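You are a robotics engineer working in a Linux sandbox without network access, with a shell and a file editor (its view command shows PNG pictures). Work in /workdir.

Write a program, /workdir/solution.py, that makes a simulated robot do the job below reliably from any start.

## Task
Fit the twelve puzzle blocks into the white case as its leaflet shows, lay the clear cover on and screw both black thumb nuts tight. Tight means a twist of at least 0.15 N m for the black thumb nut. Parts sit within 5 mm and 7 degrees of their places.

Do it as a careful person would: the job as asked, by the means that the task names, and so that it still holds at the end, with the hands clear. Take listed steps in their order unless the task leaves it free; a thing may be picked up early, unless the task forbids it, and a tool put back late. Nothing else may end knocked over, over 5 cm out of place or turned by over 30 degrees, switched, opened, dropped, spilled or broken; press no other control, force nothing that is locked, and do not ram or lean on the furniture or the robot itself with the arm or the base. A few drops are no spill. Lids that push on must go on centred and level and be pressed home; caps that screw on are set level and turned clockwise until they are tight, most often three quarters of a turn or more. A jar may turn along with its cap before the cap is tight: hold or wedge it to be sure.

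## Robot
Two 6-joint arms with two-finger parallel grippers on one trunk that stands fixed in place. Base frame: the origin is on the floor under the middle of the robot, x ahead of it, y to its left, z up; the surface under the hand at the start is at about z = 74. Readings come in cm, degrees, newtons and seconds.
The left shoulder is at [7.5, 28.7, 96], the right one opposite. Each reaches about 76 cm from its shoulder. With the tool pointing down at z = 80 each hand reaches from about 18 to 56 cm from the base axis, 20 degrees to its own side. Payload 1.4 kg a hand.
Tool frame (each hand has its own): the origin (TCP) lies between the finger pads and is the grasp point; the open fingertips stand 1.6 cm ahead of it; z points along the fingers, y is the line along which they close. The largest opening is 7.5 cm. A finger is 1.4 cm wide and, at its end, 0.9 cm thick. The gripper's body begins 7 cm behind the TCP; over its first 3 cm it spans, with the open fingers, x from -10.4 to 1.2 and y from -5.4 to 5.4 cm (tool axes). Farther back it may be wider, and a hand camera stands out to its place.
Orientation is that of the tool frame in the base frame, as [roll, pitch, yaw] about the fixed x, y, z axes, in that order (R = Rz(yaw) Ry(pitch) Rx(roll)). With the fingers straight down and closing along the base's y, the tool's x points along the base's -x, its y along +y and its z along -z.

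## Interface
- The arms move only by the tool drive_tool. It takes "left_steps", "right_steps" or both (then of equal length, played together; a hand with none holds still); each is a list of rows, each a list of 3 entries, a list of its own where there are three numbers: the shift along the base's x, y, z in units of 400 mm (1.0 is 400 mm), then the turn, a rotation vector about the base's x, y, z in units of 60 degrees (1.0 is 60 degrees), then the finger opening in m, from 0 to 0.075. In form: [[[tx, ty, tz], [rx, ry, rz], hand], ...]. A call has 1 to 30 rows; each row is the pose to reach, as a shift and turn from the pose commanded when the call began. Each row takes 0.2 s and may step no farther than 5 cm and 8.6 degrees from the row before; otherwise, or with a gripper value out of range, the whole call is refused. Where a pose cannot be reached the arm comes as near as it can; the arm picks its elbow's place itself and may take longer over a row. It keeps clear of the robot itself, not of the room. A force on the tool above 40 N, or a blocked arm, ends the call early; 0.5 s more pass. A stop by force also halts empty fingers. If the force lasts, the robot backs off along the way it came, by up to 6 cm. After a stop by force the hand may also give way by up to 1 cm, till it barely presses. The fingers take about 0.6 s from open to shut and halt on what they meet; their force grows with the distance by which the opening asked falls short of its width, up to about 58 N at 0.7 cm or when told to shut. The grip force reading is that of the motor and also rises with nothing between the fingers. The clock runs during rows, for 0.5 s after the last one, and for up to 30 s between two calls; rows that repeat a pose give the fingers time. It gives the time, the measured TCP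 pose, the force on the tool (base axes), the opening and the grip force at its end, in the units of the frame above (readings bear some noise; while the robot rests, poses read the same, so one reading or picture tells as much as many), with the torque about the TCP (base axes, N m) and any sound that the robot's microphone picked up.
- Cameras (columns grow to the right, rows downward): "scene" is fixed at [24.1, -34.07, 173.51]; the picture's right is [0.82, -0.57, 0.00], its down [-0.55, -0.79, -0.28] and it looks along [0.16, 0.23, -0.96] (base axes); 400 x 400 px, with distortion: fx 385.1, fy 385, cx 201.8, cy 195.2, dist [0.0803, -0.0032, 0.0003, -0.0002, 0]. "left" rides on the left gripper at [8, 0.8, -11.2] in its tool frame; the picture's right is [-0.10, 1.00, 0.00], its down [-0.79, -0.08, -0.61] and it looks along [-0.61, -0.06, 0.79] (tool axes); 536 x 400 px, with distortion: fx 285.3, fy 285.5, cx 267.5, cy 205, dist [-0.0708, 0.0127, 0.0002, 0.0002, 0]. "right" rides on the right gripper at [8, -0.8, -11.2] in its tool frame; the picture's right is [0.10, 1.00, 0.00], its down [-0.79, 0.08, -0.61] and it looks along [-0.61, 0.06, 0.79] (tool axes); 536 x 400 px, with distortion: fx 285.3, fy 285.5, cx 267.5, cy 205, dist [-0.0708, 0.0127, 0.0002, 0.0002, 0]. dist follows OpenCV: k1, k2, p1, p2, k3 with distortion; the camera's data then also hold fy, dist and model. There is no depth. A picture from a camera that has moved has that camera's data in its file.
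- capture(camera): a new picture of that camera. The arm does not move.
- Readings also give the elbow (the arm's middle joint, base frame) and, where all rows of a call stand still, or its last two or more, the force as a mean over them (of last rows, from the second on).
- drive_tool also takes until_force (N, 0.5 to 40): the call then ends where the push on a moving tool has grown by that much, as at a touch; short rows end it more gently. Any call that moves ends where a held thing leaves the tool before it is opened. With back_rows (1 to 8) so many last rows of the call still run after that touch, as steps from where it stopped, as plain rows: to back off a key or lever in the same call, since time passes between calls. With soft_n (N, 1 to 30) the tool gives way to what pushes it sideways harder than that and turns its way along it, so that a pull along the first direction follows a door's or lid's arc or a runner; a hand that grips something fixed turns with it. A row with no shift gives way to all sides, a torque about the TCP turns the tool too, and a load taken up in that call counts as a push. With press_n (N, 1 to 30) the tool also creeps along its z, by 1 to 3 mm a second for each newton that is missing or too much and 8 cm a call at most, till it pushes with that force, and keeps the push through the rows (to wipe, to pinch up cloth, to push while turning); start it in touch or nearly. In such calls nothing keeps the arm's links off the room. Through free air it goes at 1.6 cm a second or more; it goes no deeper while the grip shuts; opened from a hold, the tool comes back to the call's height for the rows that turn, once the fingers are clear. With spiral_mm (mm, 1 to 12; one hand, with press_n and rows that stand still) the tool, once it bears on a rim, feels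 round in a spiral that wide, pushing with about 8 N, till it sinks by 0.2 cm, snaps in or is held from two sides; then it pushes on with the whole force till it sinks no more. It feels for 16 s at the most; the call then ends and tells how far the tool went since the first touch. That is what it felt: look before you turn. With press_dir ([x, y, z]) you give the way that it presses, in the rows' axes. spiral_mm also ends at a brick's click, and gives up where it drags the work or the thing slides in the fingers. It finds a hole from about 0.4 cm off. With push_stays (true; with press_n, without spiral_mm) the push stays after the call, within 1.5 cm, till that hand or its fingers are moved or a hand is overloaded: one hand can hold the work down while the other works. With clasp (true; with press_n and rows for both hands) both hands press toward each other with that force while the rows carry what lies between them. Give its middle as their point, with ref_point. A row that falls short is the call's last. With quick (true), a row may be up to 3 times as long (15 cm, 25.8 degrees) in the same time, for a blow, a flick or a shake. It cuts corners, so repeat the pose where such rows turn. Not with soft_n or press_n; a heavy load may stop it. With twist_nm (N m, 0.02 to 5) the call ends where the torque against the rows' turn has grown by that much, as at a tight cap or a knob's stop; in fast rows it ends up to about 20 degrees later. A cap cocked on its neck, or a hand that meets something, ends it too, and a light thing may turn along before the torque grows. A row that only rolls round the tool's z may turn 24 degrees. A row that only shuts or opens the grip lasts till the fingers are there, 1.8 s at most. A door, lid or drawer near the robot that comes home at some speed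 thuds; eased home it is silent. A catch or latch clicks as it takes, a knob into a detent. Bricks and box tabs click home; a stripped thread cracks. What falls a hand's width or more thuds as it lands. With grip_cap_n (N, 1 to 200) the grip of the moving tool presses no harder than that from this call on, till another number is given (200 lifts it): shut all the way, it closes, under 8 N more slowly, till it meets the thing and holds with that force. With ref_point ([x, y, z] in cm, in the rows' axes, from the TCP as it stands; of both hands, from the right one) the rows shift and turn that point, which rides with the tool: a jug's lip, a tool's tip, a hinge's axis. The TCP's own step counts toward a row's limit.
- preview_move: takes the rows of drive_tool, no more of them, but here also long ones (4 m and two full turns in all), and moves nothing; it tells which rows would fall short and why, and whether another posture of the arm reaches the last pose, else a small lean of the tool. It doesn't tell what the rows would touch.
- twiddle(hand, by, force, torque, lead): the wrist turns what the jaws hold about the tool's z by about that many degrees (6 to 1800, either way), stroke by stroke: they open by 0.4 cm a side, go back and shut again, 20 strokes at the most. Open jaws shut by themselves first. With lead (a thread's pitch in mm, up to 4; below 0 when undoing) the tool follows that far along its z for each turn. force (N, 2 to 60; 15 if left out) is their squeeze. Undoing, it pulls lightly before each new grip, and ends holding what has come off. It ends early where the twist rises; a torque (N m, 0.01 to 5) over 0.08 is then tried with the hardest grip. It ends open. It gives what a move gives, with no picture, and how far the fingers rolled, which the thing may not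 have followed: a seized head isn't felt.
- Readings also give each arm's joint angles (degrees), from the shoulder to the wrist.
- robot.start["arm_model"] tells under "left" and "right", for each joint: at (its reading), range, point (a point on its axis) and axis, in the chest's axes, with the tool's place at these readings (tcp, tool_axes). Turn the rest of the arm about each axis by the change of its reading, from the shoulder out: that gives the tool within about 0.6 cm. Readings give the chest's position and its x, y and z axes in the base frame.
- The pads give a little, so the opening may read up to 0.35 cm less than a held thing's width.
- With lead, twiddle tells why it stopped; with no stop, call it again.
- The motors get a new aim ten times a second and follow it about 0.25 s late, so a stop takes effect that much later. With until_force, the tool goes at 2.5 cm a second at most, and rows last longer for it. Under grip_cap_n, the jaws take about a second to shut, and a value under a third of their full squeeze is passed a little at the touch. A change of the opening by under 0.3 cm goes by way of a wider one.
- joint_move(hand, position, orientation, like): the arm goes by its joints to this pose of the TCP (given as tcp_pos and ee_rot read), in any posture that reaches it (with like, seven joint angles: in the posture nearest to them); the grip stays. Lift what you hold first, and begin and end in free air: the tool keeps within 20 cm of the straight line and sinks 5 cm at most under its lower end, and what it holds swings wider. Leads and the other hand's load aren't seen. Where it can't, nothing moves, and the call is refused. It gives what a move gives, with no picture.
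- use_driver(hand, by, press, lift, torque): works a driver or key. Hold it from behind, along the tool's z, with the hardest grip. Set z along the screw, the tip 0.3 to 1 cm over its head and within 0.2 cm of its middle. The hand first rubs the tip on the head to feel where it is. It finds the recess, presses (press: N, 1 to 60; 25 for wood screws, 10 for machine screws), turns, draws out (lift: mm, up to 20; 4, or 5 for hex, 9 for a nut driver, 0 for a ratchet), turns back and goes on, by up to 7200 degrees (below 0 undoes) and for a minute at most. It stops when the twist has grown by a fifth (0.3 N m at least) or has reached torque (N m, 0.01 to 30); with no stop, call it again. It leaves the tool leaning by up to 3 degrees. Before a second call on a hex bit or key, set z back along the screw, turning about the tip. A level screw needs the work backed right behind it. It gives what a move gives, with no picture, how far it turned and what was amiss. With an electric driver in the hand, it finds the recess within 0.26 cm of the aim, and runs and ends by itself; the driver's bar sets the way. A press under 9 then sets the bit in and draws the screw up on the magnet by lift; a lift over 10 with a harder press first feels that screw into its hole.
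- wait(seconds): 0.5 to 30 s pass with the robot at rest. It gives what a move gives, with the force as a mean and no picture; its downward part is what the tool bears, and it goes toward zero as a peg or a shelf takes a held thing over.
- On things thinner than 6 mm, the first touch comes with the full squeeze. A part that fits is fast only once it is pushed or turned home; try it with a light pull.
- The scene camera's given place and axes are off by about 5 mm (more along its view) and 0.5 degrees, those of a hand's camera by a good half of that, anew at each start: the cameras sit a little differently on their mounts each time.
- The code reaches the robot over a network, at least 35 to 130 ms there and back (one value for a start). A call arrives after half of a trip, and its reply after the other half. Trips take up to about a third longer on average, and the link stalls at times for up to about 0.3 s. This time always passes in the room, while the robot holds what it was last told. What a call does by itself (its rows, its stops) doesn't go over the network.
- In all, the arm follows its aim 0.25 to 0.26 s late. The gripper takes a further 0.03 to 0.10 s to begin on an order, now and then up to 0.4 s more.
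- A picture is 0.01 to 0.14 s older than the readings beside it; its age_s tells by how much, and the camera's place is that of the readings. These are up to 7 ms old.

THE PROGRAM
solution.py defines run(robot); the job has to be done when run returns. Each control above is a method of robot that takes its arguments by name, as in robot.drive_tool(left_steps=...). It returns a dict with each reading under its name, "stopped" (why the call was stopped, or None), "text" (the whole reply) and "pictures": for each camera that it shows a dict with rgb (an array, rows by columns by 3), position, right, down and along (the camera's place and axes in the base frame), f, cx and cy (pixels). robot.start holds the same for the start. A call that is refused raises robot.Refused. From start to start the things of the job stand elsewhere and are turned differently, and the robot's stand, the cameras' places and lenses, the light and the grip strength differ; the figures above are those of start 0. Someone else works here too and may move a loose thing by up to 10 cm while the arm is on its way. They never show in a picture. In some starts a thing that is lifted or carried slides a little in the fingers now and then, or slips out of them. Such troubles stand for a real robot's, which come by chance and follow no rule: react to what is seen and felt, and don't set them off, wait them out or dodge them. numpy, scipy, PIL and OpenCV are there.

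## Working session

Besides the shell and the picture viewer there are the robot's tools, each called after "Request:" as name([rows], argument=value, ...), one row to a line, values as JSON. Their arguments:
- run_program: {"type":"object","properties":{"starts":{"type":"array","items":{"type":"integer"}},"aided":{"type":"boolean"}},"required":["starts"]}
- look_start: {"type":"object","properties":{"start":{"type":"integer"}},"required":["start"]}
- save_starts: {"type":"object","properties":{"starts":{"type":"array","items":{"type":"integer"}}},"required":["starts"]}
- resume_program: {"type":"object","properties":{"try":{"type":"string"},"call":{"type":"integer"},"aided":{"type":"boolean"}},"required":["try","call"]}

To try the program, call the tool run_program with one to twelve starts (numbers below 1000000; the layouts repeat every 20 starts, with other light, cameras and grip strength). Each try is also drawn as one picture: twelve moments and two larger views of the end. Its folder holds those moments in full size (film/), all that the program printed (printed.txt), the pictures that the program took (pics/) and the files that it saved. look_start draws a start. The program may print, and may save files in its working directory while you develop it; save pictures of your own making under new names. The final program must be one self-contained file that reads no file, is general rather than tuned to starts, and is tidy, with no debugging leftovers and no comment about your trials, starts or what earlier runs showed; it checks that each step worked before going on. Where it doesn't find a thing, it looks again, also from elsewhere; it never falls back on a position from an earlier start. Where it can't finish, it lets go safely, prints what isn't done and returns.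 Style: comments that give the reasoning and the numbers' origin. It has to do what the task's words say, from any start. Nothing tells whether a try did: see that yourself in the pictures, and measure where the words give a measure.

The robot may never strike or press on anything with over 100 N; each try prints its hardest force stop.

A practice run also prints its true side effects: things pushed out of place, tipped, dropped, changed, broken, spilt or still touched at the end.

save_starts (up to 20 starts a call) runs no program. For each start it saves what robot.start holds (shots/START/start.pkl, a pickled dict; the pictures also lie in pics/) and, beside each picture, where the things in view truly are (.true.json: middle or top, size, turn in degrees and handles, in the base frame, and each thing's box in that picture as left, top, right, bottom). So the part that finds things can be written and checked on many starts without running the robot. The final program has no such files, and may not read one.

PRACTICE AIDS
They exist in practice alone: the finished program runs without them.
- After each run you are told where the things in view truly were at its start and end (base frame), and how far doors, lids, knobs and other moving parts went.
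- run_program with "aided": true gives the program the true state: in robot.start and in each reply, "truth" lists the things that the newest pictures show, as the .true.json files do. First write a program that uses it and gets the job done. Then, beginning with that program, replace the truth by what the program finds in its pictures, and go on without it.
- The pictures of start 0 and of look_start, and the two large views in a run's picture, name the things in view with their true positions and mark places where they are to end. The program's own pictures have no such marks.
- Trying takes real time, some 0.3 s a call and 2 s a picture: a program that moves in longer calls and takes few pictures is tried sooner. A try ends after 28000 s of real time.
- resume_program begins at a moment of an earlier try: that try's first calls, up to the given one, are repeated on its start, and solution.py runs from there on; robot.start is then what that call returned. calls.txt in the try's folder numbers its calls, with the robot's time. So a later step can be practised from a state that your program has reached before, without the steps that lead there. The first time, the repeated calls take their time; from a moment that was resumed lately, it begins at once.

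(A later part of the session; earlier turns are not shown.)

```bash
cd /workdir; cat s/g_job.py
```

```text
# --------------------------------------------------------------------------- looking and handling

def tool_at(x, y, z, yaw=0.0, tilt=0.0):
    return pose(rz(yaw) @ ry(-tilt) @ DOWN, (x, y, z))


# First looks of the left arm (x, y, z, yaw, tilt, opening); the right one mirrors them. They are
# high and near enough to clear the leaflet and the rack wherever those stand, and they vary all
# joints, which shows up the errors of each.
FIRST_LOOKS = [(24, 22, 97, 0, 0, 7.5), (26, 6, 97, -15, 0, 1.5), (39, 2, 94, 50, 0, 7.5),
               (41, 22, 95, 10, 0, 1.5), (38, 19, 93, -85, 12, 7.5), (41, 10, 91, -10, 18, 4.0)]
FINGERTIPS = np.array([[0, -1.5, TIP], [0, 1.5, TIP]])


class Worker:
    """The skills that do not depend on what is being built. One arm works while the other waits."""

    def __init__(self, robot):
        self.arms = [Arm(robot, 'left'), Arm(robot, 'right')]
        self.world = World(self.arms)
        self.case, self.things = self.world.case, self.world.things
        self.active = self.grasp = self.attempt = None
        self.failed = []        # (thing, arm, grasp) that led to trouble

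    @property
    def load(self):
        return next((thing for thing in self.things.values() if thing.holder), None)

    def travel(self, arm, goal, opening=None):
        """Goes to a tool pose through free air, drawing up and back as far as need be."""
        if self.active is not arm:
            self.park()
        self.active, arm.lead = arm, USUAL_LEAD
        opening = arm.aimed_opening if opening is None else opening
        path = Obstacles(self.world, arm).route(arm, goal, max(opening, arm.opening), self.load)
        if path is None:
            raise Trouble('there is no free way for the %s arm' % arm.side)
        arm.follow(path, opening)

    def park(self):
        if self.active:
            self.travel(self.active, parking(self.active, self.world.bench))
        self.active = None

    def look(self, arm):
        view = arm.picture()
        view.hide_hand()
        self.world.observe(view)

    def survey(self):
        """Finds the errors of the arms and cameras, and what lies where."""
        views = []
        for arm in self.arms:
            arm.slide(parking(arm, None), 3)
        for arm, side in zip(self.arms, (1, -1)):
            own = []
            for x, y, z, yaw, tilt, opening in FIRST_LOOKS:
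                arm.swing(tool_at(x, side * y, z, side * yaw, tilt), opening)
                own.append(arm.picture())
            arm.swing(parking(arm, None))
            arm.adapt_to(own)
            views.append(own)
        views = [view for pair in zip(*views) for view in pair]
        self.world.take_survey(views)
        if self.case.local is None:
            raise Trouble('the case was not found')
        self.world.leaflet, self.world.bench = find_bench(views, self.case.local)
        for arm in self.arms:
            arm.swing(parking(arm, self.world.bench))

    def find(self, thing):
        """Looks over the bench, from where the thing was last, till it is found."""
        spots = apply(self.world.bench, grid((7, -8, -24), (29, -29, 14, -14, 0), [0]).reshape(-1, 3))
        spots = [spot for spot in spots if self.world.within_bench(spot)]
        if thing.local is not None:
            last = thing.local[:3, 3]
            spots = [last, last] + sorted(spots, key=lambda spot: np.linalg.norm(spot - last))
        for i, spot in enumerate(2 * spots):
            if thing.sure:
                return
            self.look_at(spot, (0, 30, -30)[(i + i // len(spots)) % 3])
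        if not thing.sure:
            raise Trouble('the %s was not found' % thing.name)

    def look_at(self, spot, side):
        """Takes a picture, from about that side, with a spot just clear of the shut fingers."""
        shape, leaflet = self.world.fixtures()[0]
        turns = sorted((0, 15, -15, 30, -30, 50, -50), key=lambda turn: abs(turn - side))
        for arm in sorted(self.arms, key=lambda arm: np.linalg.norm(spot - SHOULDERS[arm.side])):
            obstacles = Obstacles(self.world, arm)
            azimuth = bearing(spot - SHOULDERS[arm.side])
            for away, turn, tilt in itertools.product((25, 33), turns, (5, 18, 30)):
                R = tool_at(0, 0, 0, azimuth + turn, tilt)[:3, :3]
                eye = spot - away * R @ ry(-20) @ UP
                tool = pose(R, eye - R @ arm.mount[:3, 3])
                hidden = cast([(shape, shifted(leaflet, -eye))], (spot - eye)[None])[0][0] < 1
                if not hidden and strain(arm, tool) < 2 \
                        and obstacles.clearance(arm, arm.joints_for(tool), tool, 0) > 1.9:
                    self.travel(arm, tool, 0.3)
                    return self.look(arm)
        return None

    def line_up(self, arm, target, points, within, check):
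        """Lands till some points on the tool are near enough to where they would be at target()."""
        for attempt in range(5):
            arm.land(target())
            self.look(arm)
            check()
            note('lined', 10 * (arm.pose - target())[:3, 3], 'miss %.2f' % (10 * arm.miss(target(), points())))
            if arm.miss(target(), points()) < within * 1.25 ** attempt:
                return
        raise Trouble('the %s hand could not be lined up' % arm.side)

    def pick(self, arm, thing, grasp):
        def above(height):
            return shifted(thing.local @ grasp.tool, height * UP)

        def check():
            if not thing.sure or distance(thing.local, planned) > 1 \
                    or angle_between(thing.local, planned) > 10 and not thing.shape.is_round:
                raise Trouble('the %s is not where it was' % thing.name)

        planned, clear = thing.local, grasp.depth + 0.7
        self.grasp, self.attempt = grasp, (thing, arm, grasp)
        self.travel(arm, above(clear + 3), grasp.opening)
        self.look(arm)
        check()
        self.line_up(arm, lambda: above(clear), lambda: FINGERTIPS, 0.14, check)
        arm.lower(above(0))
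        note('down', 10 * (arm.pose - above(0))[:3, 3])
        lying = inverse(arm.pose) @ thing.local
        arm.grip(0)
        note('gripped %.2f' % arm.opening)
        if not grasp.holds(arm.opening):
            thing.sure = False
            raise Trouble('the %s was not gripped' % thing.name)
        # The pads centre the thing between them and square it up.
        local = lying if grasp.skew else pose(grasp.tool[:3, :3].T, lying[:3, 3])
        local[1, 3] = inverse(grasp.tool)[1, 3]
        thing.holder, rise = arm, 2.8 + 1.5 * thing.in_case
        thing.in_case = False
        self.world.reset(thing, local, *((0.3, 10) if grasp.skew else (0.08, 1)), flat=False)
        arm.slide(shifted(arm.pose, rise * UP), 0.7)
        self.look(arm)

    def let_go(self, arm):
        """Opens no more than it takes, so the fingers touch no neighbour, and rises."""
        arm.grip(min(self.grasp.release, arm.opening + 0.8))
        arm.slide(shifted(arm.pose, 3.8 * UP), 0.7)
        self.look(arm)

    def set_down(self, arm, thing, spot):
        def above(height):
            return shifted(spot @ inverse(thing.local), height * UP)

        self.travel(arm, above(2.5))
        self.look(arm)
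        arm.land(above(1))
        arm.lower(above(-0.05))
        resting = level(*thing.pose[:2, 3], TABLE, heading(thing.pose))
        thing.holder = None
        self.world.reset(thing, resting, 0.2, 2)
        self.let_go(arm)

    def fetch(self, thing, goals):
        """Picks a thing up in a way that suits one of its goals in the case; gives arm and goal."""
        for _ in range(5):
            self.find(self.case)
            self.find(thing)
            move = Planner(self.world, thing, self.failed).next_move(
                [self.case.local @ goal for goal in goals])
            if move is None:
                self.bring_within_reach(thing)
                continue
            arm, grasp, target, final = move
            goal = inverse(self.case.local) @ target
            note('MOVE', thing.name, arm.side, 'w %.1f yaw %d tilt %d' % (grasp.width, grasp.yaw, grasp.tilt), None if final else target[:2, 3])
            self.pick(arm, thing, grasp)
            if final:
                return arm, goal
            self.set_down(arm, thing, target)
        raise Trouble('no way was found to hold the %s for its place' % thing.name)

    def bring_within_reach(self, wanted):
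        """Takes a thing anyhow and puts it down nearer, or else clears what is in the hand's way."""
        others = [thing for thing in self.world.known() if thing not in (wanted, self.case)
                  and not thing.in_case and distance(thing.local, wanted.local) < 22]
        for thing in [wanted] + sorted(others, key=lambda thing: distance(thing.local, wanted.local)):
            if thing is wanted or Planner(self.world, wanted, without=thing).any_hold():
                planner = Planner(self.world, thing, self.failed)
                hold = planner.any_hold()
                if hold:
                    arm, grasp = hold
                    note('MOVE', thing.name, arm.side, 'w %.1f yaw %d tilt %d' % (grasp.width, grasp.yaw, grasp.tilt), 'aside')
                    self.pick(arm, thing, grasp)
                    return self.set_down(arm, thing, planner.resting_place(arm, thing is not wanted and wanted))
        raise Trouble('the %s is out of reach' % wanted.name)

    def poke(self, start, way):
        """Pushes with the shut fingertips: from a point in the case's frame, by a shift in it."""
        def tool(hold, shift):
            return self.case.local @ shifted(hold, start + shift)

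        # The fingers push with their flat front or with a side; their back is sloped.
        holds = [pose(R, -R @ [0, 0, TIP]) for turn in (180, 90, -90) for tilt in (0, 12, 22)
                 for R in [tool_at(0, 0, 0, bearing(way) + turn, tilt)[:3, :3]]]
        obstacles = {arm: Obstacles(self.world, arm) for arm in self.arms}

        def cost(arm, hold):
            T = tool(hold, 0)
            room = obstacles[arm].clearance(arm, backward(arm.side, T), T, 0)
            return strain(arm, T) + ((180 - lean(hold)) / 12) ** 2 if room > 0.1 else np.inf

        _, best = cheapest(list(itertools.product(self.arms, holds)), lambda arm, hold: 0, cost)
        if best is None:
            return False
        arm, hold = best
        note('POKE', arm.side, start, way)
        self.travel(arm, tool(hold, 3.5 * UP), 0)
        self.look(arm)
        self.line_up(arm, lambda: tool(hold, 1.5 * UP), lambda: FINGERTIPS / 3, 0.1, lambda: None)
        arm.lower(tool(hold, 0))
        arm.lower(tool(hold, way), 0.1)
        # Friction leaves the hand a millimetre or two short.
        for _ in range(3 if way[:2].any() else 0):
            short = (tool(hold, way) - arm.pose)[:3, 3] @ self.case.local[:3, :3] @ unit(way)
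            note('short %.2f' % (10 * short))
            if short < 0.04:
                break
            arm.lead = arm.lead + np.r_[self.case.local[:3, :3] @ unit(way) * 0.8 * short, 0, 0, 0]
            arm.lower(tool(hold, way), 0.1)
        arm.lower(tool(hold, 0.3 * UP))
        arm.slide(shifted(arm.pose, 3.5 * UP), 0.7)
        self.look(arm)
        return True

    def recover(self):
        """After trouble, gets back to empty hands in free air."""
        arm, thing = self.active, self.load
        if arm is None:
            return
        if thing and not self.grasp.holds(arm.opening):
            fallen = level(*thing.pose[:2, 3], TABLE, heading(thing.pose))
            thing.holder, thing.sure = None, False
            self.world.reset(thing, fallen, 3, 20)
        if not self.load and arm.aimed_opening < arm.opening - 0.3:
            arm.grip(arm.opening + 0.8)
        if arm.pose[2, 3] < TABLE + 6:
            arm.slide(shifted(arm.pose, 3.5 * UP), 0.7)
        self.look(arm)
        if self.load:
            self.set_down(arm, thing, Planner(self.world, thing).resting_place(arm))
```

```bash
cd /workdir; cat s/h_job.py; cat dev.py
```

```text
# ------------------------------------------------------------------------------------- the job

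# A nut slips 6 mm onto its stud and then takes six turns of 1 mm. Once it bears on the cover, the
# twist grows by about 0.01 N m a degree, and a stop on twist comes up to 10 degrees late.
NUT_START = STUD_TOP - 0.6
TWIST = 0.25


class Job(Worker):
    def tool_for(self, thing, goal, height=0.0):
        """Where the tool has to be to hold a thing that high over a place in the case."""
        return shifted(self.case.local @ goal @ inverse(thing.local), height * UP)

    def in_case_frame(self, thing):
        return inverse(self.case.local) @ thing.pose

    def off_goal(self, thing, goals):
        """How far a thing's corners are from the nearest of its goals: (sideways, upward) at most."""
        shape, T = COVER_PLATE if thing.shape is COVER else thing.shape, self.in_case_frame(thing)
        if shape.is_round:
            goals = [level(*goal[:3, 3], heading(T)) for goal in goals]
        return min((np.linalg.norm(offsets[:, :2], axis=1).max(), offsets[:, 2].max()) for goal in goals
                   for offsets in [apply(T, shape.corners) - apply(goal, shape.corners)])

    def twist_off(self, thing, goal):
        twist = gap(goal, inverse(self.case.local) @ thing.pose)
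        return np.r_[10 * twist[:3], np.degrees(twist[3:])]

    def put_in(self, thing, goals, rim, points, slack):
        """Fetches a thing and lowers it to one of its goals, as far as the fingers may go.

        It can first touch something at rim above the goal. Its points are what has to line up.
        """
        def check():
            if not (thing.sure and self.case.sure):
                raise Trouble('the %s or the case was lost from sight' % thing.name)

        arm, goal = self.fetch(thing, goals)
        for _ in range(2):
            self.travel(arm, self.tool_for(thing, goal, rim + 2))
            self.look(arm)
            check()
            self.line_up(arm, lambda: self.tool_for(thing, goal, rim + 0.35),
                         lambda: apply(thing.local, points), 0.07, check)
            lowest = Obstacles(self.world, arm).lowest(arm, self.tool_for(thing, goal), self.grasp.release)
            if lowest > rim - 0.4:
                raise Trouble('the %s has slid too far in the fingers' % thing.name)
            arm.lower(self.tool_for(thing, goal, lowest - 0.1 * (lowest == 0)))
            for shake in 0.2, 0.35, 0:
                self.look(arm)
                note('in hand', thing.name, 'lowest %.1f' % (10 * lowest), self.twist_off(thing, goal), 'F', arm.force)
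                if thing.sure and self.off_goal(thing, [goal])[1] < lowest + slack:
                    self.world.put_in_case(thing, goal[2, 3], 0.15, 2)
                    self.let_go(arm)
                    note('PLACED', thing.name, thing.sure, self.twist_off(thing, goal))
                    return
                if not shake or not thing.sure or lean(self.in_case_frame(thing)) > 8:
                    break
                arm.shake(shake)
            arm.slide(shifted(arm.pose, (rim + 1.5 - lowest) * UP), 0.7)
            self.look(arm)
        raise Trouble('the %s did not go in' % thing.name)

    def persist(self, step, tries):
        """Repeats a step till it reports that nothing is left to do, putting up with trouble."""
        for _ in range(tries):
            try:
                if self.load:
                    self.recover()
                if step():
                    return
            except Trouble as trouble:
                print('Trying again, as %s.' % trouble)
                note('TROUBLE', trouble)
                self.failed += [self.attempt] if self.attempt else []
                self.attempt = None
                try:
                    self.recover()
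                except Trouble as more:
                    note('TROUBLE in recovery', more)
                    continue
        raise Trouble('a step kept failing')

    # ---- the blocks

    def bulges(self, block):
        """Where a block in the case stands out of its cells: (how far, its place, the way out)."""
        home = min(places_for(block.shape), key=lambda goal: self.off_goal(block, [goal]))
        T, found = self.in_case_frame(block), []
        for point, normal in block.shape.sides:
            there, normal = apply(home, point), home[:3, :3] @ normal
            found.append(((apply(T, point) - there) @ normal, there, normal))
        return sorted(found, key=lambda bulge: -bulge[0])

    def fit_block(self, block):
        """One step toward having a block in its place. True if it already is."""
        goals = places_for(block.shape)
        self.find(block)
        aside, proud = self.off_goal(block, goals)
        if aside < 1.3 and proud < 0.25:
            if not block.flat:
                self.world.put_in_case(block, FLOOR, 0.07, 1, flat=True)
            # The next block's lead-in pushes aside what is up to 2 mm in its way.
            for bulge, there, out in self.bulges(block):
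                if bulge > 0.19 and self.poke(there + (bulge + 1.3) * out + 1.1 * UP, -(bulge + 0.6) * out):
                    return False
            if aside < 0.45:
                return True
        elif aside < 0.6 and proud < 1.2:
            T = self.in_case_frame(block)
            tops = apply(T, np.c_[block.shape.cells, np.full(5, BLOCK_HEIGHT)])
            if self.poke(tops[tops[:, 2].argmax()] + 0.6 * UP, -(proud + 1.8) * UP):
                return False
        self.put_in(block, goals, BLOCK_HEIGHT, block.shape.corners, 0.35)
        return False

    # ---- the cover

    def lay_cover(self):
        cover, goals = self.world.cover, [level(0, 0, BOSS, yaw) for yaw in (0, 180)]
        self.find(cover)
        aside, proud = self.off_goal(cover, goals)
        if aside < 0.5 and proud < 0.6:
            return True
        self.put_in(cover, goals, STUD_TOP - BOSS, np.array([[STUD_X, 0, 0], [-STUD_X, 0, 0]]), 0.5)
        return False

    # ---- the nuts

    def nut_on(self, stud):
        return next((nut for nut in self.world.nuts if nut.sure and nut.in_case
                     and np.linalg.norm(self.in_case_frame(nut)[:2, 3] - [stud, 0]) < 0.3), None)

    def screw_nut(self, stud):
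        for nut in self.world.nuts:
            self.find(nut)
        nut = self.nut_on(stud)
        if nut:
            return self.tighten(nut, stud)
        nut = min((nut for nut in self.world.nuts if nut is not self.nut_on(-stud)),
                  key=lambda nut: nut.local[0, 3])
        self.put_in(nut, [level(stud, 0, NUT_START, yaw) for yaw in range(0, 360, 30)],
                    STUD_TOP - NUT_START, np.zeros((1, 3)), 0.3)
        return False

    def tighten(self, nut, stud):
        """Turns a nut clockwise, stroke by stroke, till two in a row are stopped by its twist."""
        arm, self.grasp, yaws = Planner(self.world, nut, self.failed).strokes()
        self.attempt = nut, arm, self.grasp

        def tool(yaw, hold, down=0.0):
            return level(*nut.local[:3, 3] - down * UP, yaw) @ hold

        def arc(yaws, hold, down=0.0):
            return [arm.joints_for(tool(yaw, hold, down)) for yaw in yaws]

        hold, stops = self.grasp.tool, 0
        note('TURN', arm.side, yaws[0], yaws[-1], self.grasp.tilt)
        self.travel(arm, tool(yaws[0], hold, -4.5), self.grasp.opening)
        self.look(arm)
        self.line_up(arm, lambda: tool(yaws[0], hold, -1.6), lambda: FINGERTIPS, 0.14, lambda: None)
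        arm.lower(tool(yaws[0], hold))
        for stroke in range(5000 // int(yaws[0] - yaws[-1]) + 4):
            self.look(arm)
            if self.nut_on(stud) is not nut:
                raise Trouble('the %s is not on its stud' % nut.name)
            height = self.in_case_frame(nut)[2, 3] - BOSS - PLATE
            if stops == 2:
                arm.slide(shifted(arm.pose, 4.5 * UP), 0.7)
                if height > 0.2:
                    raise Trouble('the %s has jammed above the cover' % nut.name)
                return True
            arm.grip(0)
            if not self.grasp.holds(arm.opening):
                raise Trouble('the %s was not gripped' % nut.name)
            # The case is loose and would turn along at 0.2 N m. Aiming 2 cm too low presses it on
            # the bench with 11 N, and it then stands 0.4 N m. The first stroke only finds the thread.
            down = 2.0 if stroke else 0.5
            held = inverse(level(*nut.local[:3, 3], yaws[0])) @ arm.pose
            held = pose(hold[:3, :3], held[:3, 3])
            arm.follow([arm.joints_for(tool(yaws[0], held, down * k / 3)) for k in (1, 2, 3)])
            turn = np.arange(yaws[0], yaws[0] - 60, -3)[1:] if stops else yaws[1:]
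            stopped = arm.turn(arc(turn, held, down), TWIST + 0.05 * stops)
            stops = stops + 1 if stopped else 0
            reached = yaws[0] + wrap(heading(arm.pose @ inverse(held)) - yaws[0] + 90) - 90
            note('stroke', stroke, 'height %.2f' % (10 * height), 'turned %.0f' % (yaws[0] - reached), stopped, 'M', arm.moment, 'F', arm.force)
            arm.follow(arc([reached], held))
            arm.grip(self.grasp.opening)
            self.world.disturb(self.case, 0.1, 1.5)
            self.world.screwed(nut, (yaws[0] - reached) / 3600)
            arm.follow(arc([yaw for yaw in yaws[::-1] if yaw > reached] or yaws[:1], hold))
        raise Trouble('the %s does not get tight' % nut.name)

    def steps(self):
        """(what it does, the step, how often it may be tried) in the order of the leaflet."""
        blocks = [self.things[letter] for letter in ORDER]
        for n, block in enumerate(blocks, 1):
            # Those that are in already may have been pushed aside, so they are checked again.
            yield ('fit the ' + block.name, lambda n=n: all(map(self.fit_block, blocks[:n])), 14)
        yield 'lay the cover on', self.lay_cover, 8
        for stud, which in (STUD_X, 'first'), (-STUD_X, 'second'):
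            yield 'screw the %s nut tight' % which, functools.partial(self.screw_nut, stud), 10


def run(robot):
    job = Job(robot)
    left = list(job.steps())
    try:
        job.survey()
        for thing in job.things.values():
            job.persist(lambda: job.find(thing) or True, 2)
        while left:
            job.persist(*left[0][1:])
            left.pop(0)
            dump()
    except Trouble as trouble:
        print('Giving up, as %s. Not done: %s.' % (trouble, '; '.join(step[0] for step in left)))
    job.park()
# ---- development wrapper (not part of the final program)
import pickle, time, traceback, copy, sys
np.set_printoptions(precision=2, suppress=True, linewidth=200)
DEV = dict(log=[], pics=0, t0=time.time(), job=None, lines=[], time=0, truth=None)
def note(*a):
    DEV['lines'].append('%6.1f #%d p%d ' % (DEV['time'], DEV.get('calls', 0), DEV['pics']) + ' '.join(str(x) for x in a))
class Spy:
    def __init__(s, robot):
        s.r = robot; s.start = robot.start; s.Refused = robot.Refused
    def __getattr__(s, name):
        def call(**kw):
            o = getattr(s.r, name)(**kw)
            DEV['calls'] = DEV.get('calls', 0) + 1
            DEV['time'] = o.get('time', DEV['time'])
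            if name == 'capture': DEV['pics'] += 1
            if o.get('truth'): DEV['truth'] = o['truth']
            e = {k: v for k, v in o.items() if k != 'pictures'}
            if o.get('pictures'): e['pictures'] = {c: {k: v for k, v in p.items() if k != 'rgb'} for c, p in o['pictures'].items()}
            DEV['log'].append(dict(kind='call', n=DEV['calls'], pic=DEV['pics'], name=name, kw=kw, o=e))
            if o.get('stopped'): note('STOPPED', name, o['stopped'])
            return o
        return call
def snapshot(w):
    return dict(P=w.P.astype(np.float32), leaflet=w.leaflet, bench=w.bench,
                arms=[{k: copy.deepcopy(v) for k, v in vars(a).items() if k != 'robot'} for a in w.arms],
                things={n: dict({k: copy.deepcopy(v) for k, v in vars(t).items() if k not in ('shape', 'holder', 'seen_in', 'grasp')}, holder=t.holder and t.holder.side) for n, t in w.things.items()})
_vinit = View.__init__
def vinit(s, picture, arm):
    _vinit(s, picture, arm); s.n = DEV['pics']
View.__init__ = vinit
_commit = Fit.commit
def commit(s):
    DEV['txt'] = ' '.join('%s%s%d/%d' % (t.name[:2], '*' if t in s.fresh else ':', a * 100, n) for t, (a, n) in getattr(s, 'support', {}).items())
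    _commit(s)
Fit.commit = commit
_observe = World.observe
def observe(w, view, *a, **k):
    before = snapshot(w); t = time.process_time(); r = _observe(w, view, *a, **k)
    DEV['log'].append(dict(kind='look', n=view.n, side=view.arm.side, q=view.q, opening=view.opening, args=(a, k), before=before, after=dict(snapshot(w), P=None)))
    note('look', view.n, view.arm.side[0], a or k or '', '%.1fs' % (time.process_time() - t), DEV['txt'])
    return r
World.observe = observe
def dump():
    pickle.dump(DEV['log'], open('log.pkl', 'wb')); open('notes.txt', 'w').write('\n'.join(DEV['lines']) + '\n')
def wrapped(body):
    def run(robot):
        try: body(Spy(robot))
        except Exception: note(traceback.format_exc()); print(traceback.format_exc()[-900:])
        finally: dump(); print('sim %.0f real %.0f cpu %.0f pics %d' % (DEV['time'], time.time() - DEV['t0'], time.process_time(), DEV['pics']))
    return run
```

```bash
cd /workdir; cat s/d_world.py
```

```text
# ------------------------------------------------------------------------ what is known, and how well

class Thing:
    def __init__(self, name, shape, slot):
        self.name, self.shape, self.slot = name, shape, slot
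        self.local = None       # pose in the base frame or, while it is held, in the tool frame
        self.holder = None
        self.sure = False       # it was where expected in the last picture that should show it
        self.flat = True        # known to lie level on what carries it
        self.in_case = False
        self.seen_in = None     # the last picture that showed it well

    @property
    def pose(self):
        return self.holder.pose @ self.local if self.holder else self.local


class World:
    """Kalman filter over the errors of both arms and the poses of all things."""

    def __init__(self, arms):
        self.arms = arms
        shapes = {**BLOCKS, 'case': CASE, 'cover': COVER, 'first nut': NUT, 'second nut': NUT}
        n = len(Arm.SPREAD)
        for i, arm in enumerate(arms):
            arm.slot = slice(i * n, (i + 1) * n)
        self.things = {name: Thing(name, shape, slice(2 * n + 6 * i, 2 * n + 6 * i + 6))
                       for i, (name, shape) in enumerate(shapes.items())}
        self.case, self.cover = self.things['case'], self.things['cover']
        self.nuts = [thing for thing in self.things.values() if thing.shape is NUT]
        self.leaflet = self.bench = None
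        self.P = np.diag(np.concatenate([Arm.SPREAD] * 2 + [np.zeros(6)] * len(shapes)) ** 2)

    def known(self):
        return [thing for thing in self.things.values() if thing.local is not None]

    def fixtures(self):
        if self.bench is None:
            return []
        leaning = pose(ry(LEAFLET_LEAN), 0)
        return [(LEAFLET, self.leaflet @ leaning), (NEXT_LEAFLET, self.bench @ leaning),
                (ROOM, self.bench)]

    def change(self, x):
        for arm in self.arms:
            arm.errors += x[arm.slot]
        for thing in self.known():
            thing.local = nudged(thing.local, x[thing.slot])

    def reset(self, thing, local, shift, turn, flat=True):
        """Starts a thing afresh at a pose that is good to about that shift and turn."""
        thing.local, thing.flat = local, flat
        self.P[thing.slot], self.P[:, thing.slot] = 0, 0
        self.disturb(thing, shift, turn)

    def refind(self, thing, local):
        """Starts a thing afresh where a search has found it. Near the case it may lie askew."""
        if thing.holder:
            self.reset(thing, local, 0.2, 5, flat=False)
        elif thing is self.case:
            for other in self.loose():
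                if other.in_case:
                    other.local = local @ inverse(thing.local) @ other.local
            thing.local = local
            self.disturb(thing, 3, 15)
        elif self.near_case(local[:3, 3]):
            self.reset(thing, local, 0.7, 10, flat=False)
        else:
            self.reset(thing, local, 3, 15)

    def put_in_case(self, thing, height, shift, turn, flat=False):
        """Starts a thing afresh, level at a height in the case, whose errors it then shares."""
        place = level(*thing.pose[:2, 3], TABLE + height, heading(thing.pose))
        thing.holder, thing.in_case = None, True
        self.reset(thing, place, 0, 0, flat)
        link = self.carried(thing)
        self.P[thing.slot] = link @ self.P[self.case.slot]
        self.P[:, thing.slot] = self.P[:, self.case.slot] @ link.T
        self.disturb(thing, shift, turn)

    def screwed(self, nut, depth):
        """A nut has been turned by as much as takes it that far down, if it has followed."""
        nut.local = shifted(nut.local, -depth * UP)
        self.P[nut.slot, nut.slot][2, 2] += depth ** 2

    def carried(self, thing):
        """How a twist of the case moves a thing in it."""
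        link = np.eye(6)
        link[:3, 3:] = np.cross((thing.local - self.case.local)[:3, 3], np.eye(3))
        return link

    def freedom(self, thing):
        """The ways in which a thing can move, as columns of twists over the whole state."""
        G = np.zeros((len(self.P), 6))
        G[thing.slot] = np.eye(6)
        if thing is self.case:
            for other in self.known():
                if other.in_case and not other.holder:
                    G[other.slot] = self.carried(other)
        return G * ([1, 1, 0, 0, 0, not thing.shape.is_round] if thing.flat else 1)

    def disturb(self, thing, shift, turn):
        G = self.freedom(thing) * np.repeat([shift, np.radians(turn)], 3)
        self.P += G @ G.T

    def arm_moved(self, arm, q):
        """What the arm's error model misses stays the same only over some 15 degrees of travel."""
        kept = 0.9 * np.exp(-np.linalg.norm(q - arm.q_seen) / 15)
        arm.q_seen = q
        rest = slice(arm.slot.stop - 6, arm.slot.stop)
        arm.errors[-6:] *= kept
        self.P[rest] *= kept
        self.P[:, rest] *= kept
        self.P[rest, rest] += np.diag((1 - kept ** 2) * Arm.SPREAD[-6:] ** 2)

    def take_survey(self, views):
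        """First goes by the things' patches of colour alone, which is good to a few pixels.

        Edges are far better, but with the arms still unknown they would be taken for one another.
        """
        for view in views:
            self.arm_moved(view.arm, view.q)
            fit = Fit(self, view)
            fit.take_finds(self.search(view, fit), rough=True)
            fit.commit()
        self.P *= 4
        for view in views:
            self.observe(view)

    def observe(self, view):
        """Takes in a picture by its edges, and searches it for things that are not in their places."""
        arm = view.arm
        self.arm_moved(arm, view.q)
        fit = Fit(self, view)
        fit.follow_edges((8, 5, 3, 2))
        # When most things seem to have moved, it is the arm that is not where it was thought.
        missed = [thing for thing in fit.missed if thing.sure and not thing.holder]
        if len(missed) > max(1, len([thing for thing in fit.confirmed if not thing.holder])):
            self.P[arm.slot, arm.slot] += np.diag(0.3 * Arm.SPREAD) ** 2
            fit.confirmed, fit.missed, fit.x[:] = [], self.loose(), 0
            fit = self.try_finds(fit, self.search(view, fit), rough=True)
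        found = self.search(view, fit)
        for thing in fit.missed:
            if thing.holder:
                found[thing] = self.search_in_hand(view, fit, thing)
        if found:
            fit = self.try_finds(fit, found)
        fit.commit()

    def try_finds(self, fit, found, rough=False):
        """The fit with those finds that the edges bear out."""
        P, before = self.P.copy(), {thing: (thing.local, thing.flat) for thing in self.things.values()}
        while True:
            trial = Fit(self, fit.view)
            trial.x[:] = fit.x
            trial.take_finds(found, rough)
            trial.follow_edges((10, 7, 5, 3, 2))
            wrong = [thing for thing in trial.fresh if thing not in trial.confirmed]
            if not wrong:
                return trial
            self.P = P.copy()
            for thing, (local, flat) in before.items():
                thing.local, thing.flat = local, flat
            found = {thing: T for thing, T in found.items() if thing not in wrong}

    def loose(self):
        return [thing for thing in self.things.values() if not thing.holder]

    def near_case(self, point, beyond=3.0):
        return self.bench is not None and (
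            np.abs(apply(inverse(self.case.local), point))[:2] < CASE.high[:2] + beyond).all()

    def within_bench(self, point):
        if self.bench is None:
            return 15 < point[0] < 85 and abs(point[1]) < 55
        x, y, _ = point - self.bench[:3, 3]
        return -38 < x < 17 and abs(y) < 40 and not (x > 1 and abs(point[1] - self.leaflet[1, 3]) < 20)

    def search(self, view, fit):
        """Looks all over a picture for unconfirmed things; gives a rough pose for each that is there."""
        camera, best = fit.camera(), {}
        # A thing that is trusted to be elsewhere needs a clear match, and is not sought in the case.
        wanted = {thing: 0.82 if fit.trusts(thing) else 0.55 if thing is self.case else 0.68
                  for thing in self.loose() if thing not in fit.confirmed
                  and not (fit.trusts(thing) and (thing.in_case or thing.shape.colour > BLUE))}
        for colour in {thing.shape.colour for thing in wanted}:
            likeness = fit.unexplained(colour)
            shapes = list(dict.fromkeys(thing.shape for thing in self.loose()
                                        if thing.shape.colour == colour and thing not in fit.confirmed))
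            if colour == WHITE:
                hits = [match(view, camera, likeness, shapes, np.array([38, 0, TABLE]), 24, 0.4)]
            else:
                # Part of the handle would pass for a nut, so black patches count only whole.
                hits = [match(view, camera, likeness, shapes, np.r_[middle[:2], TABLE + height], 2, 0.2)
                        for middle, area in blobs(view, camera, likeness > 0, TABLE + 1, colour == BLACK)
                        if 4 < area < 60 and self.within_bench(middle)
                        for height in ((0, FLOOR, BOSS) if self.near_case(middle) else (0,))]
            for score, shape, T in sorted(hits, key=lambda hit: -hit[0]):
                owners = [t for t in wanted if t.shape is shape and t not in best and score > wanted[t]]
                if owners and all(distance(other, T) > 2.3 for other in best.values()):
                    best[min(owners, key=lambda t: 6 if t.local is None else distance(t.local, T))] = T
        return best

    @staticmethod
    def search_in_hand(view, fit, thing):
        """A rough pose for a thing that has slid or swung between the pads."""
        likeness, to_camera = fit.unexplained(thing.shape.colour), inverse(view.arm.mount)

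        def slid(x, z, swing, turn):
            turned = shifted(thing.local @ level(0, 0, 0, turn), -TIP * UP)
            return pose(ry(swing), (x, 0, z + TIP)) @ turned

        return slid(*climb(lambda *slide: view.cover(likeness, thing.shape, to_camera @ slid(*slide)),
                           [0.5, 0.3, 15, 8]))


class Fit:
    """The update of the filter by one picture: x is the change to the state, found by iterating."""

    def __init__(self, world, view):
        self.world, self.view, self.arm = world, view, view.arm
        self.x = np.zeros(len(world.P))
        self.confirmed, self.missed, self.fresh = [], [], []
        self.solution = None

    def tool(self, step=0):
        return self.arm.true_pose(self.view.q, self.arm.errors + self.x[self.arm.slot] + step)

    def camera(self):
        return self.tool() @ self.arm.mount

    def in_camera(self, thing, camera):
        frame = self.arm.mount if thing.holder else camera
        return inverse(frame) @ nudged(thing.local, self.x[thing.slot])

    def bodies(self):
        """The things that may be in the picture, and their poses in the camera's frame."""
        camera, near = self.camera(), {}
        for thing in self.world.known():
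            if thing.holder in (None, self.arm):
                T = self.in_camera(thing, camera)
                room = T[2, 3] + 2 * thing.shape.radius + 3 * (thing.shape is COVER) * thing.shape.radius
                if abs(T[0, 3]) < 1.1 * room and abs(T[1, 3]) < 0.8 * room and T[2, 3] < 65:
                    near[thing] = T
        return near

    def solve(self, near, body, place, normal, offset, weight, scale):
        """One Gauss-Newton step on offsets in the picture that are good to about scale pixels."""
        world, arm = self.world, self.arm
        tool = self.tool()
        camera = tool @ arm.mount
        g = self.view.gradients(place, normal) @ camera[:3, :3].T
        lever = place @ camera[:3, :3].T
        by_errors = np.array([gap(camera, self.tool(step) @ arm.mount) * 1e4
                              for step in np.eye(len(arm.errors)) * 1e-4]).T
        J = np.zeros((len(g), len(self.x)))
        J[:, arm.slot] = -np.c_[g, np.cross(lever, g)] @ by_errors
        for i, (thing, T) in enumerate(near.items()):
            own = body == i
            axes = tool[:3, :3] if thing.holder else np.eye(3)
            moment = np.cross(lever[own] - camera[:3, :3] @ T[:3, 3], g[own])
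            J[own, thing.slot] = np.c_[g[own] @ axes, moment @ axes]
            if thing.holder:
                J[own, arm.slot] = 0
        # Any thing may have been bumped or have slid in the fingers. Each is first allowed a jump;
        # that allowance then shrinks to the jump that the edges really ask for, mostly to nothing.
        G = np.hstack([world.freedom(thing) * np.repeat([1, 1 / thing.shape.radius], 3)
                       for thing in near])
        jump = np.full(len(near), 0.3)
        used = np.nonzero(J.any(0))[0]
        J, target, residual = J[:, used], offset + J @ self.x, offset
        for i in range(7):
            w = weight / (0.6 * scale) ** 2 / (1 + (residual / (scale * (0.8 if i < 2 else 0.4))) ** 2) ** 2
            H, spread = J.T @ (w[:, None] * J), np.repeat(jump ** 2, 6)
            P = world.P + (G * spread) @ G.T
            gain = np.linalg.inv(np.eye(len(used)) + H @ P[np.ix_(used, used)])
            pull = gain @ (J.T @ (w * target))
            self.x = P[:, used] @ pull
            residual = target - J @ self.x[used]
            jump = np.sqrt(0.01 ** 2 + ((spread * (pull @ G[used])).reshape(-1, 6) ** 2).sum(1) / 2)
        self.solution = P - P[:, used] @ gain @ H @ P[used]
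        return residual

    def trusts(self, thing):
        return thing in self.confirmed or thing.sure and thing not in self.missed

    def unexplained(self, colour):
        """The likeness to a colour, with the trusted things of that colour blanked out."""
        likeness = self.view.likeness(colour)
        likeness[self.view.silhouette([apply(T, hull) for thing, T in self.bodies().items()
                                       if thing.shape.colour == colour and self.trusts(thing)
                                       for hull in thing.shape.hulls], 3)] = 0
        return likeness

    def take_finds(self, found, rough=False):
        """Brings the state to where a search has found things. Rough: rather by moving the arm."""
        world, camera, again = self.world, self.camera(), {}
        for thing, T in found.items():
            if not thing.holder:
                like = -90 if thing.local is None else heading(thing.local)
                turn = like - heading(T)
                T = T @ level(0, 0, 0, turn if thing.shape.is_round else
                              turn - wrap(turn, thing.shape.period))
                again[thing] = inverse(camera) @ T
            if not (rough and thing.local is not None and distance(T, thing.local) < 10
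                    and angle_between(T, thing.local) < 30):
                self.fresh.append(thing)
                world.refind(thing, T)
                self.x[thing.slot] = 0
        if not rough or not again:
            return
        # The corners of each find are drawn to the pixels at which they were found.
        corners = [np.repeat(grid(*np.c_[t.shape.low, t.shape.high]).reshape(-1, 3), 2, 0) for t in again]
        goal = np.vstack([self.view.project(apply(T, c)) for T, c in zip(again.values(), corners)])
        body, normal = np.repeat(np.arange(len(again)), 16), np.tile(np.eye(2), (8 * len(again), 1))
        for scale in 80, 30, 15, 15:
            camera = self.camera()
            near = {thing: self.in_camera(thing, camera) for thing in again}
            place = np.vstack([apply(T, c) for T, c in zip(near.values(), corners)])
            offset = ((goal - self.view.project(place)) * normal).sum(1)
            self.solve(near, body, place, normal, offset, np.full(len(body), (scale / 15) ** 2), scale)

    def follow_edges(self, reaches):
        """Fits all edges, seeking ever nearer, and sorts the things into confirmed and missed."""
        self.missed = []
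        for reach in reaches:
            near = self.bodies()
            if not near:
                return
            camera = self.camera()
            edges = Edges(self.view, [(thing.shape, T) for thing, T in near.items()],
                          [(shape, inverse(camera) @ T) for shape, T in self.world.fixtures()[:2]],
                          camera[2, :3], reach)
            if not len(edges.body):
                return
            data = edges.body, edges.place, edges.normal, edges.offset
            residual = self.solve(near, *data, edges.weight, reach)
        good = (edges.weight > 0) & (np.abs(residual) < 1.5)
        self.confirmed, self.support = [], {}
        for i, thing in enumerate(near):
            own = (edges.body == i) & edges.telling
            if own.sum() >= 10:
                self.support[thing] = good[own].mean(), own.sum()
                needed = 0.75 if thing in self.fresh and thing.shape.radius < 10 else 0.6
                (self.confirmed if good[own].mean() > needed else self.missed).append(thing)
        doubtful = [i for i, thing in enumerate(near) if thing not in self.confirmed]
        weight = edges.weight * ~np.isin(edges.body, doubtful)
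        if weight.any():
            edges.offset[:] = residual
            self.solve(near, *data, weight, reach)
        else:
            self.x[:], self.solution = 0, None

    def commit(self):
        world = self.world
        if self.solution is not None:
            world.P = (self.solution + self.solution.T) / 2
            world.change(self.x)
        for thing in self.confirmed:
            thing.sure, thing.seen_in = True, self.view
        for thing in self.missed:
            thing.sure = False
        for thing in self.fresh:
            thing.in_case = (thing is not world.case and not thing.holder
                             and world.near_case(thing.local[:3, 3], 0))
```

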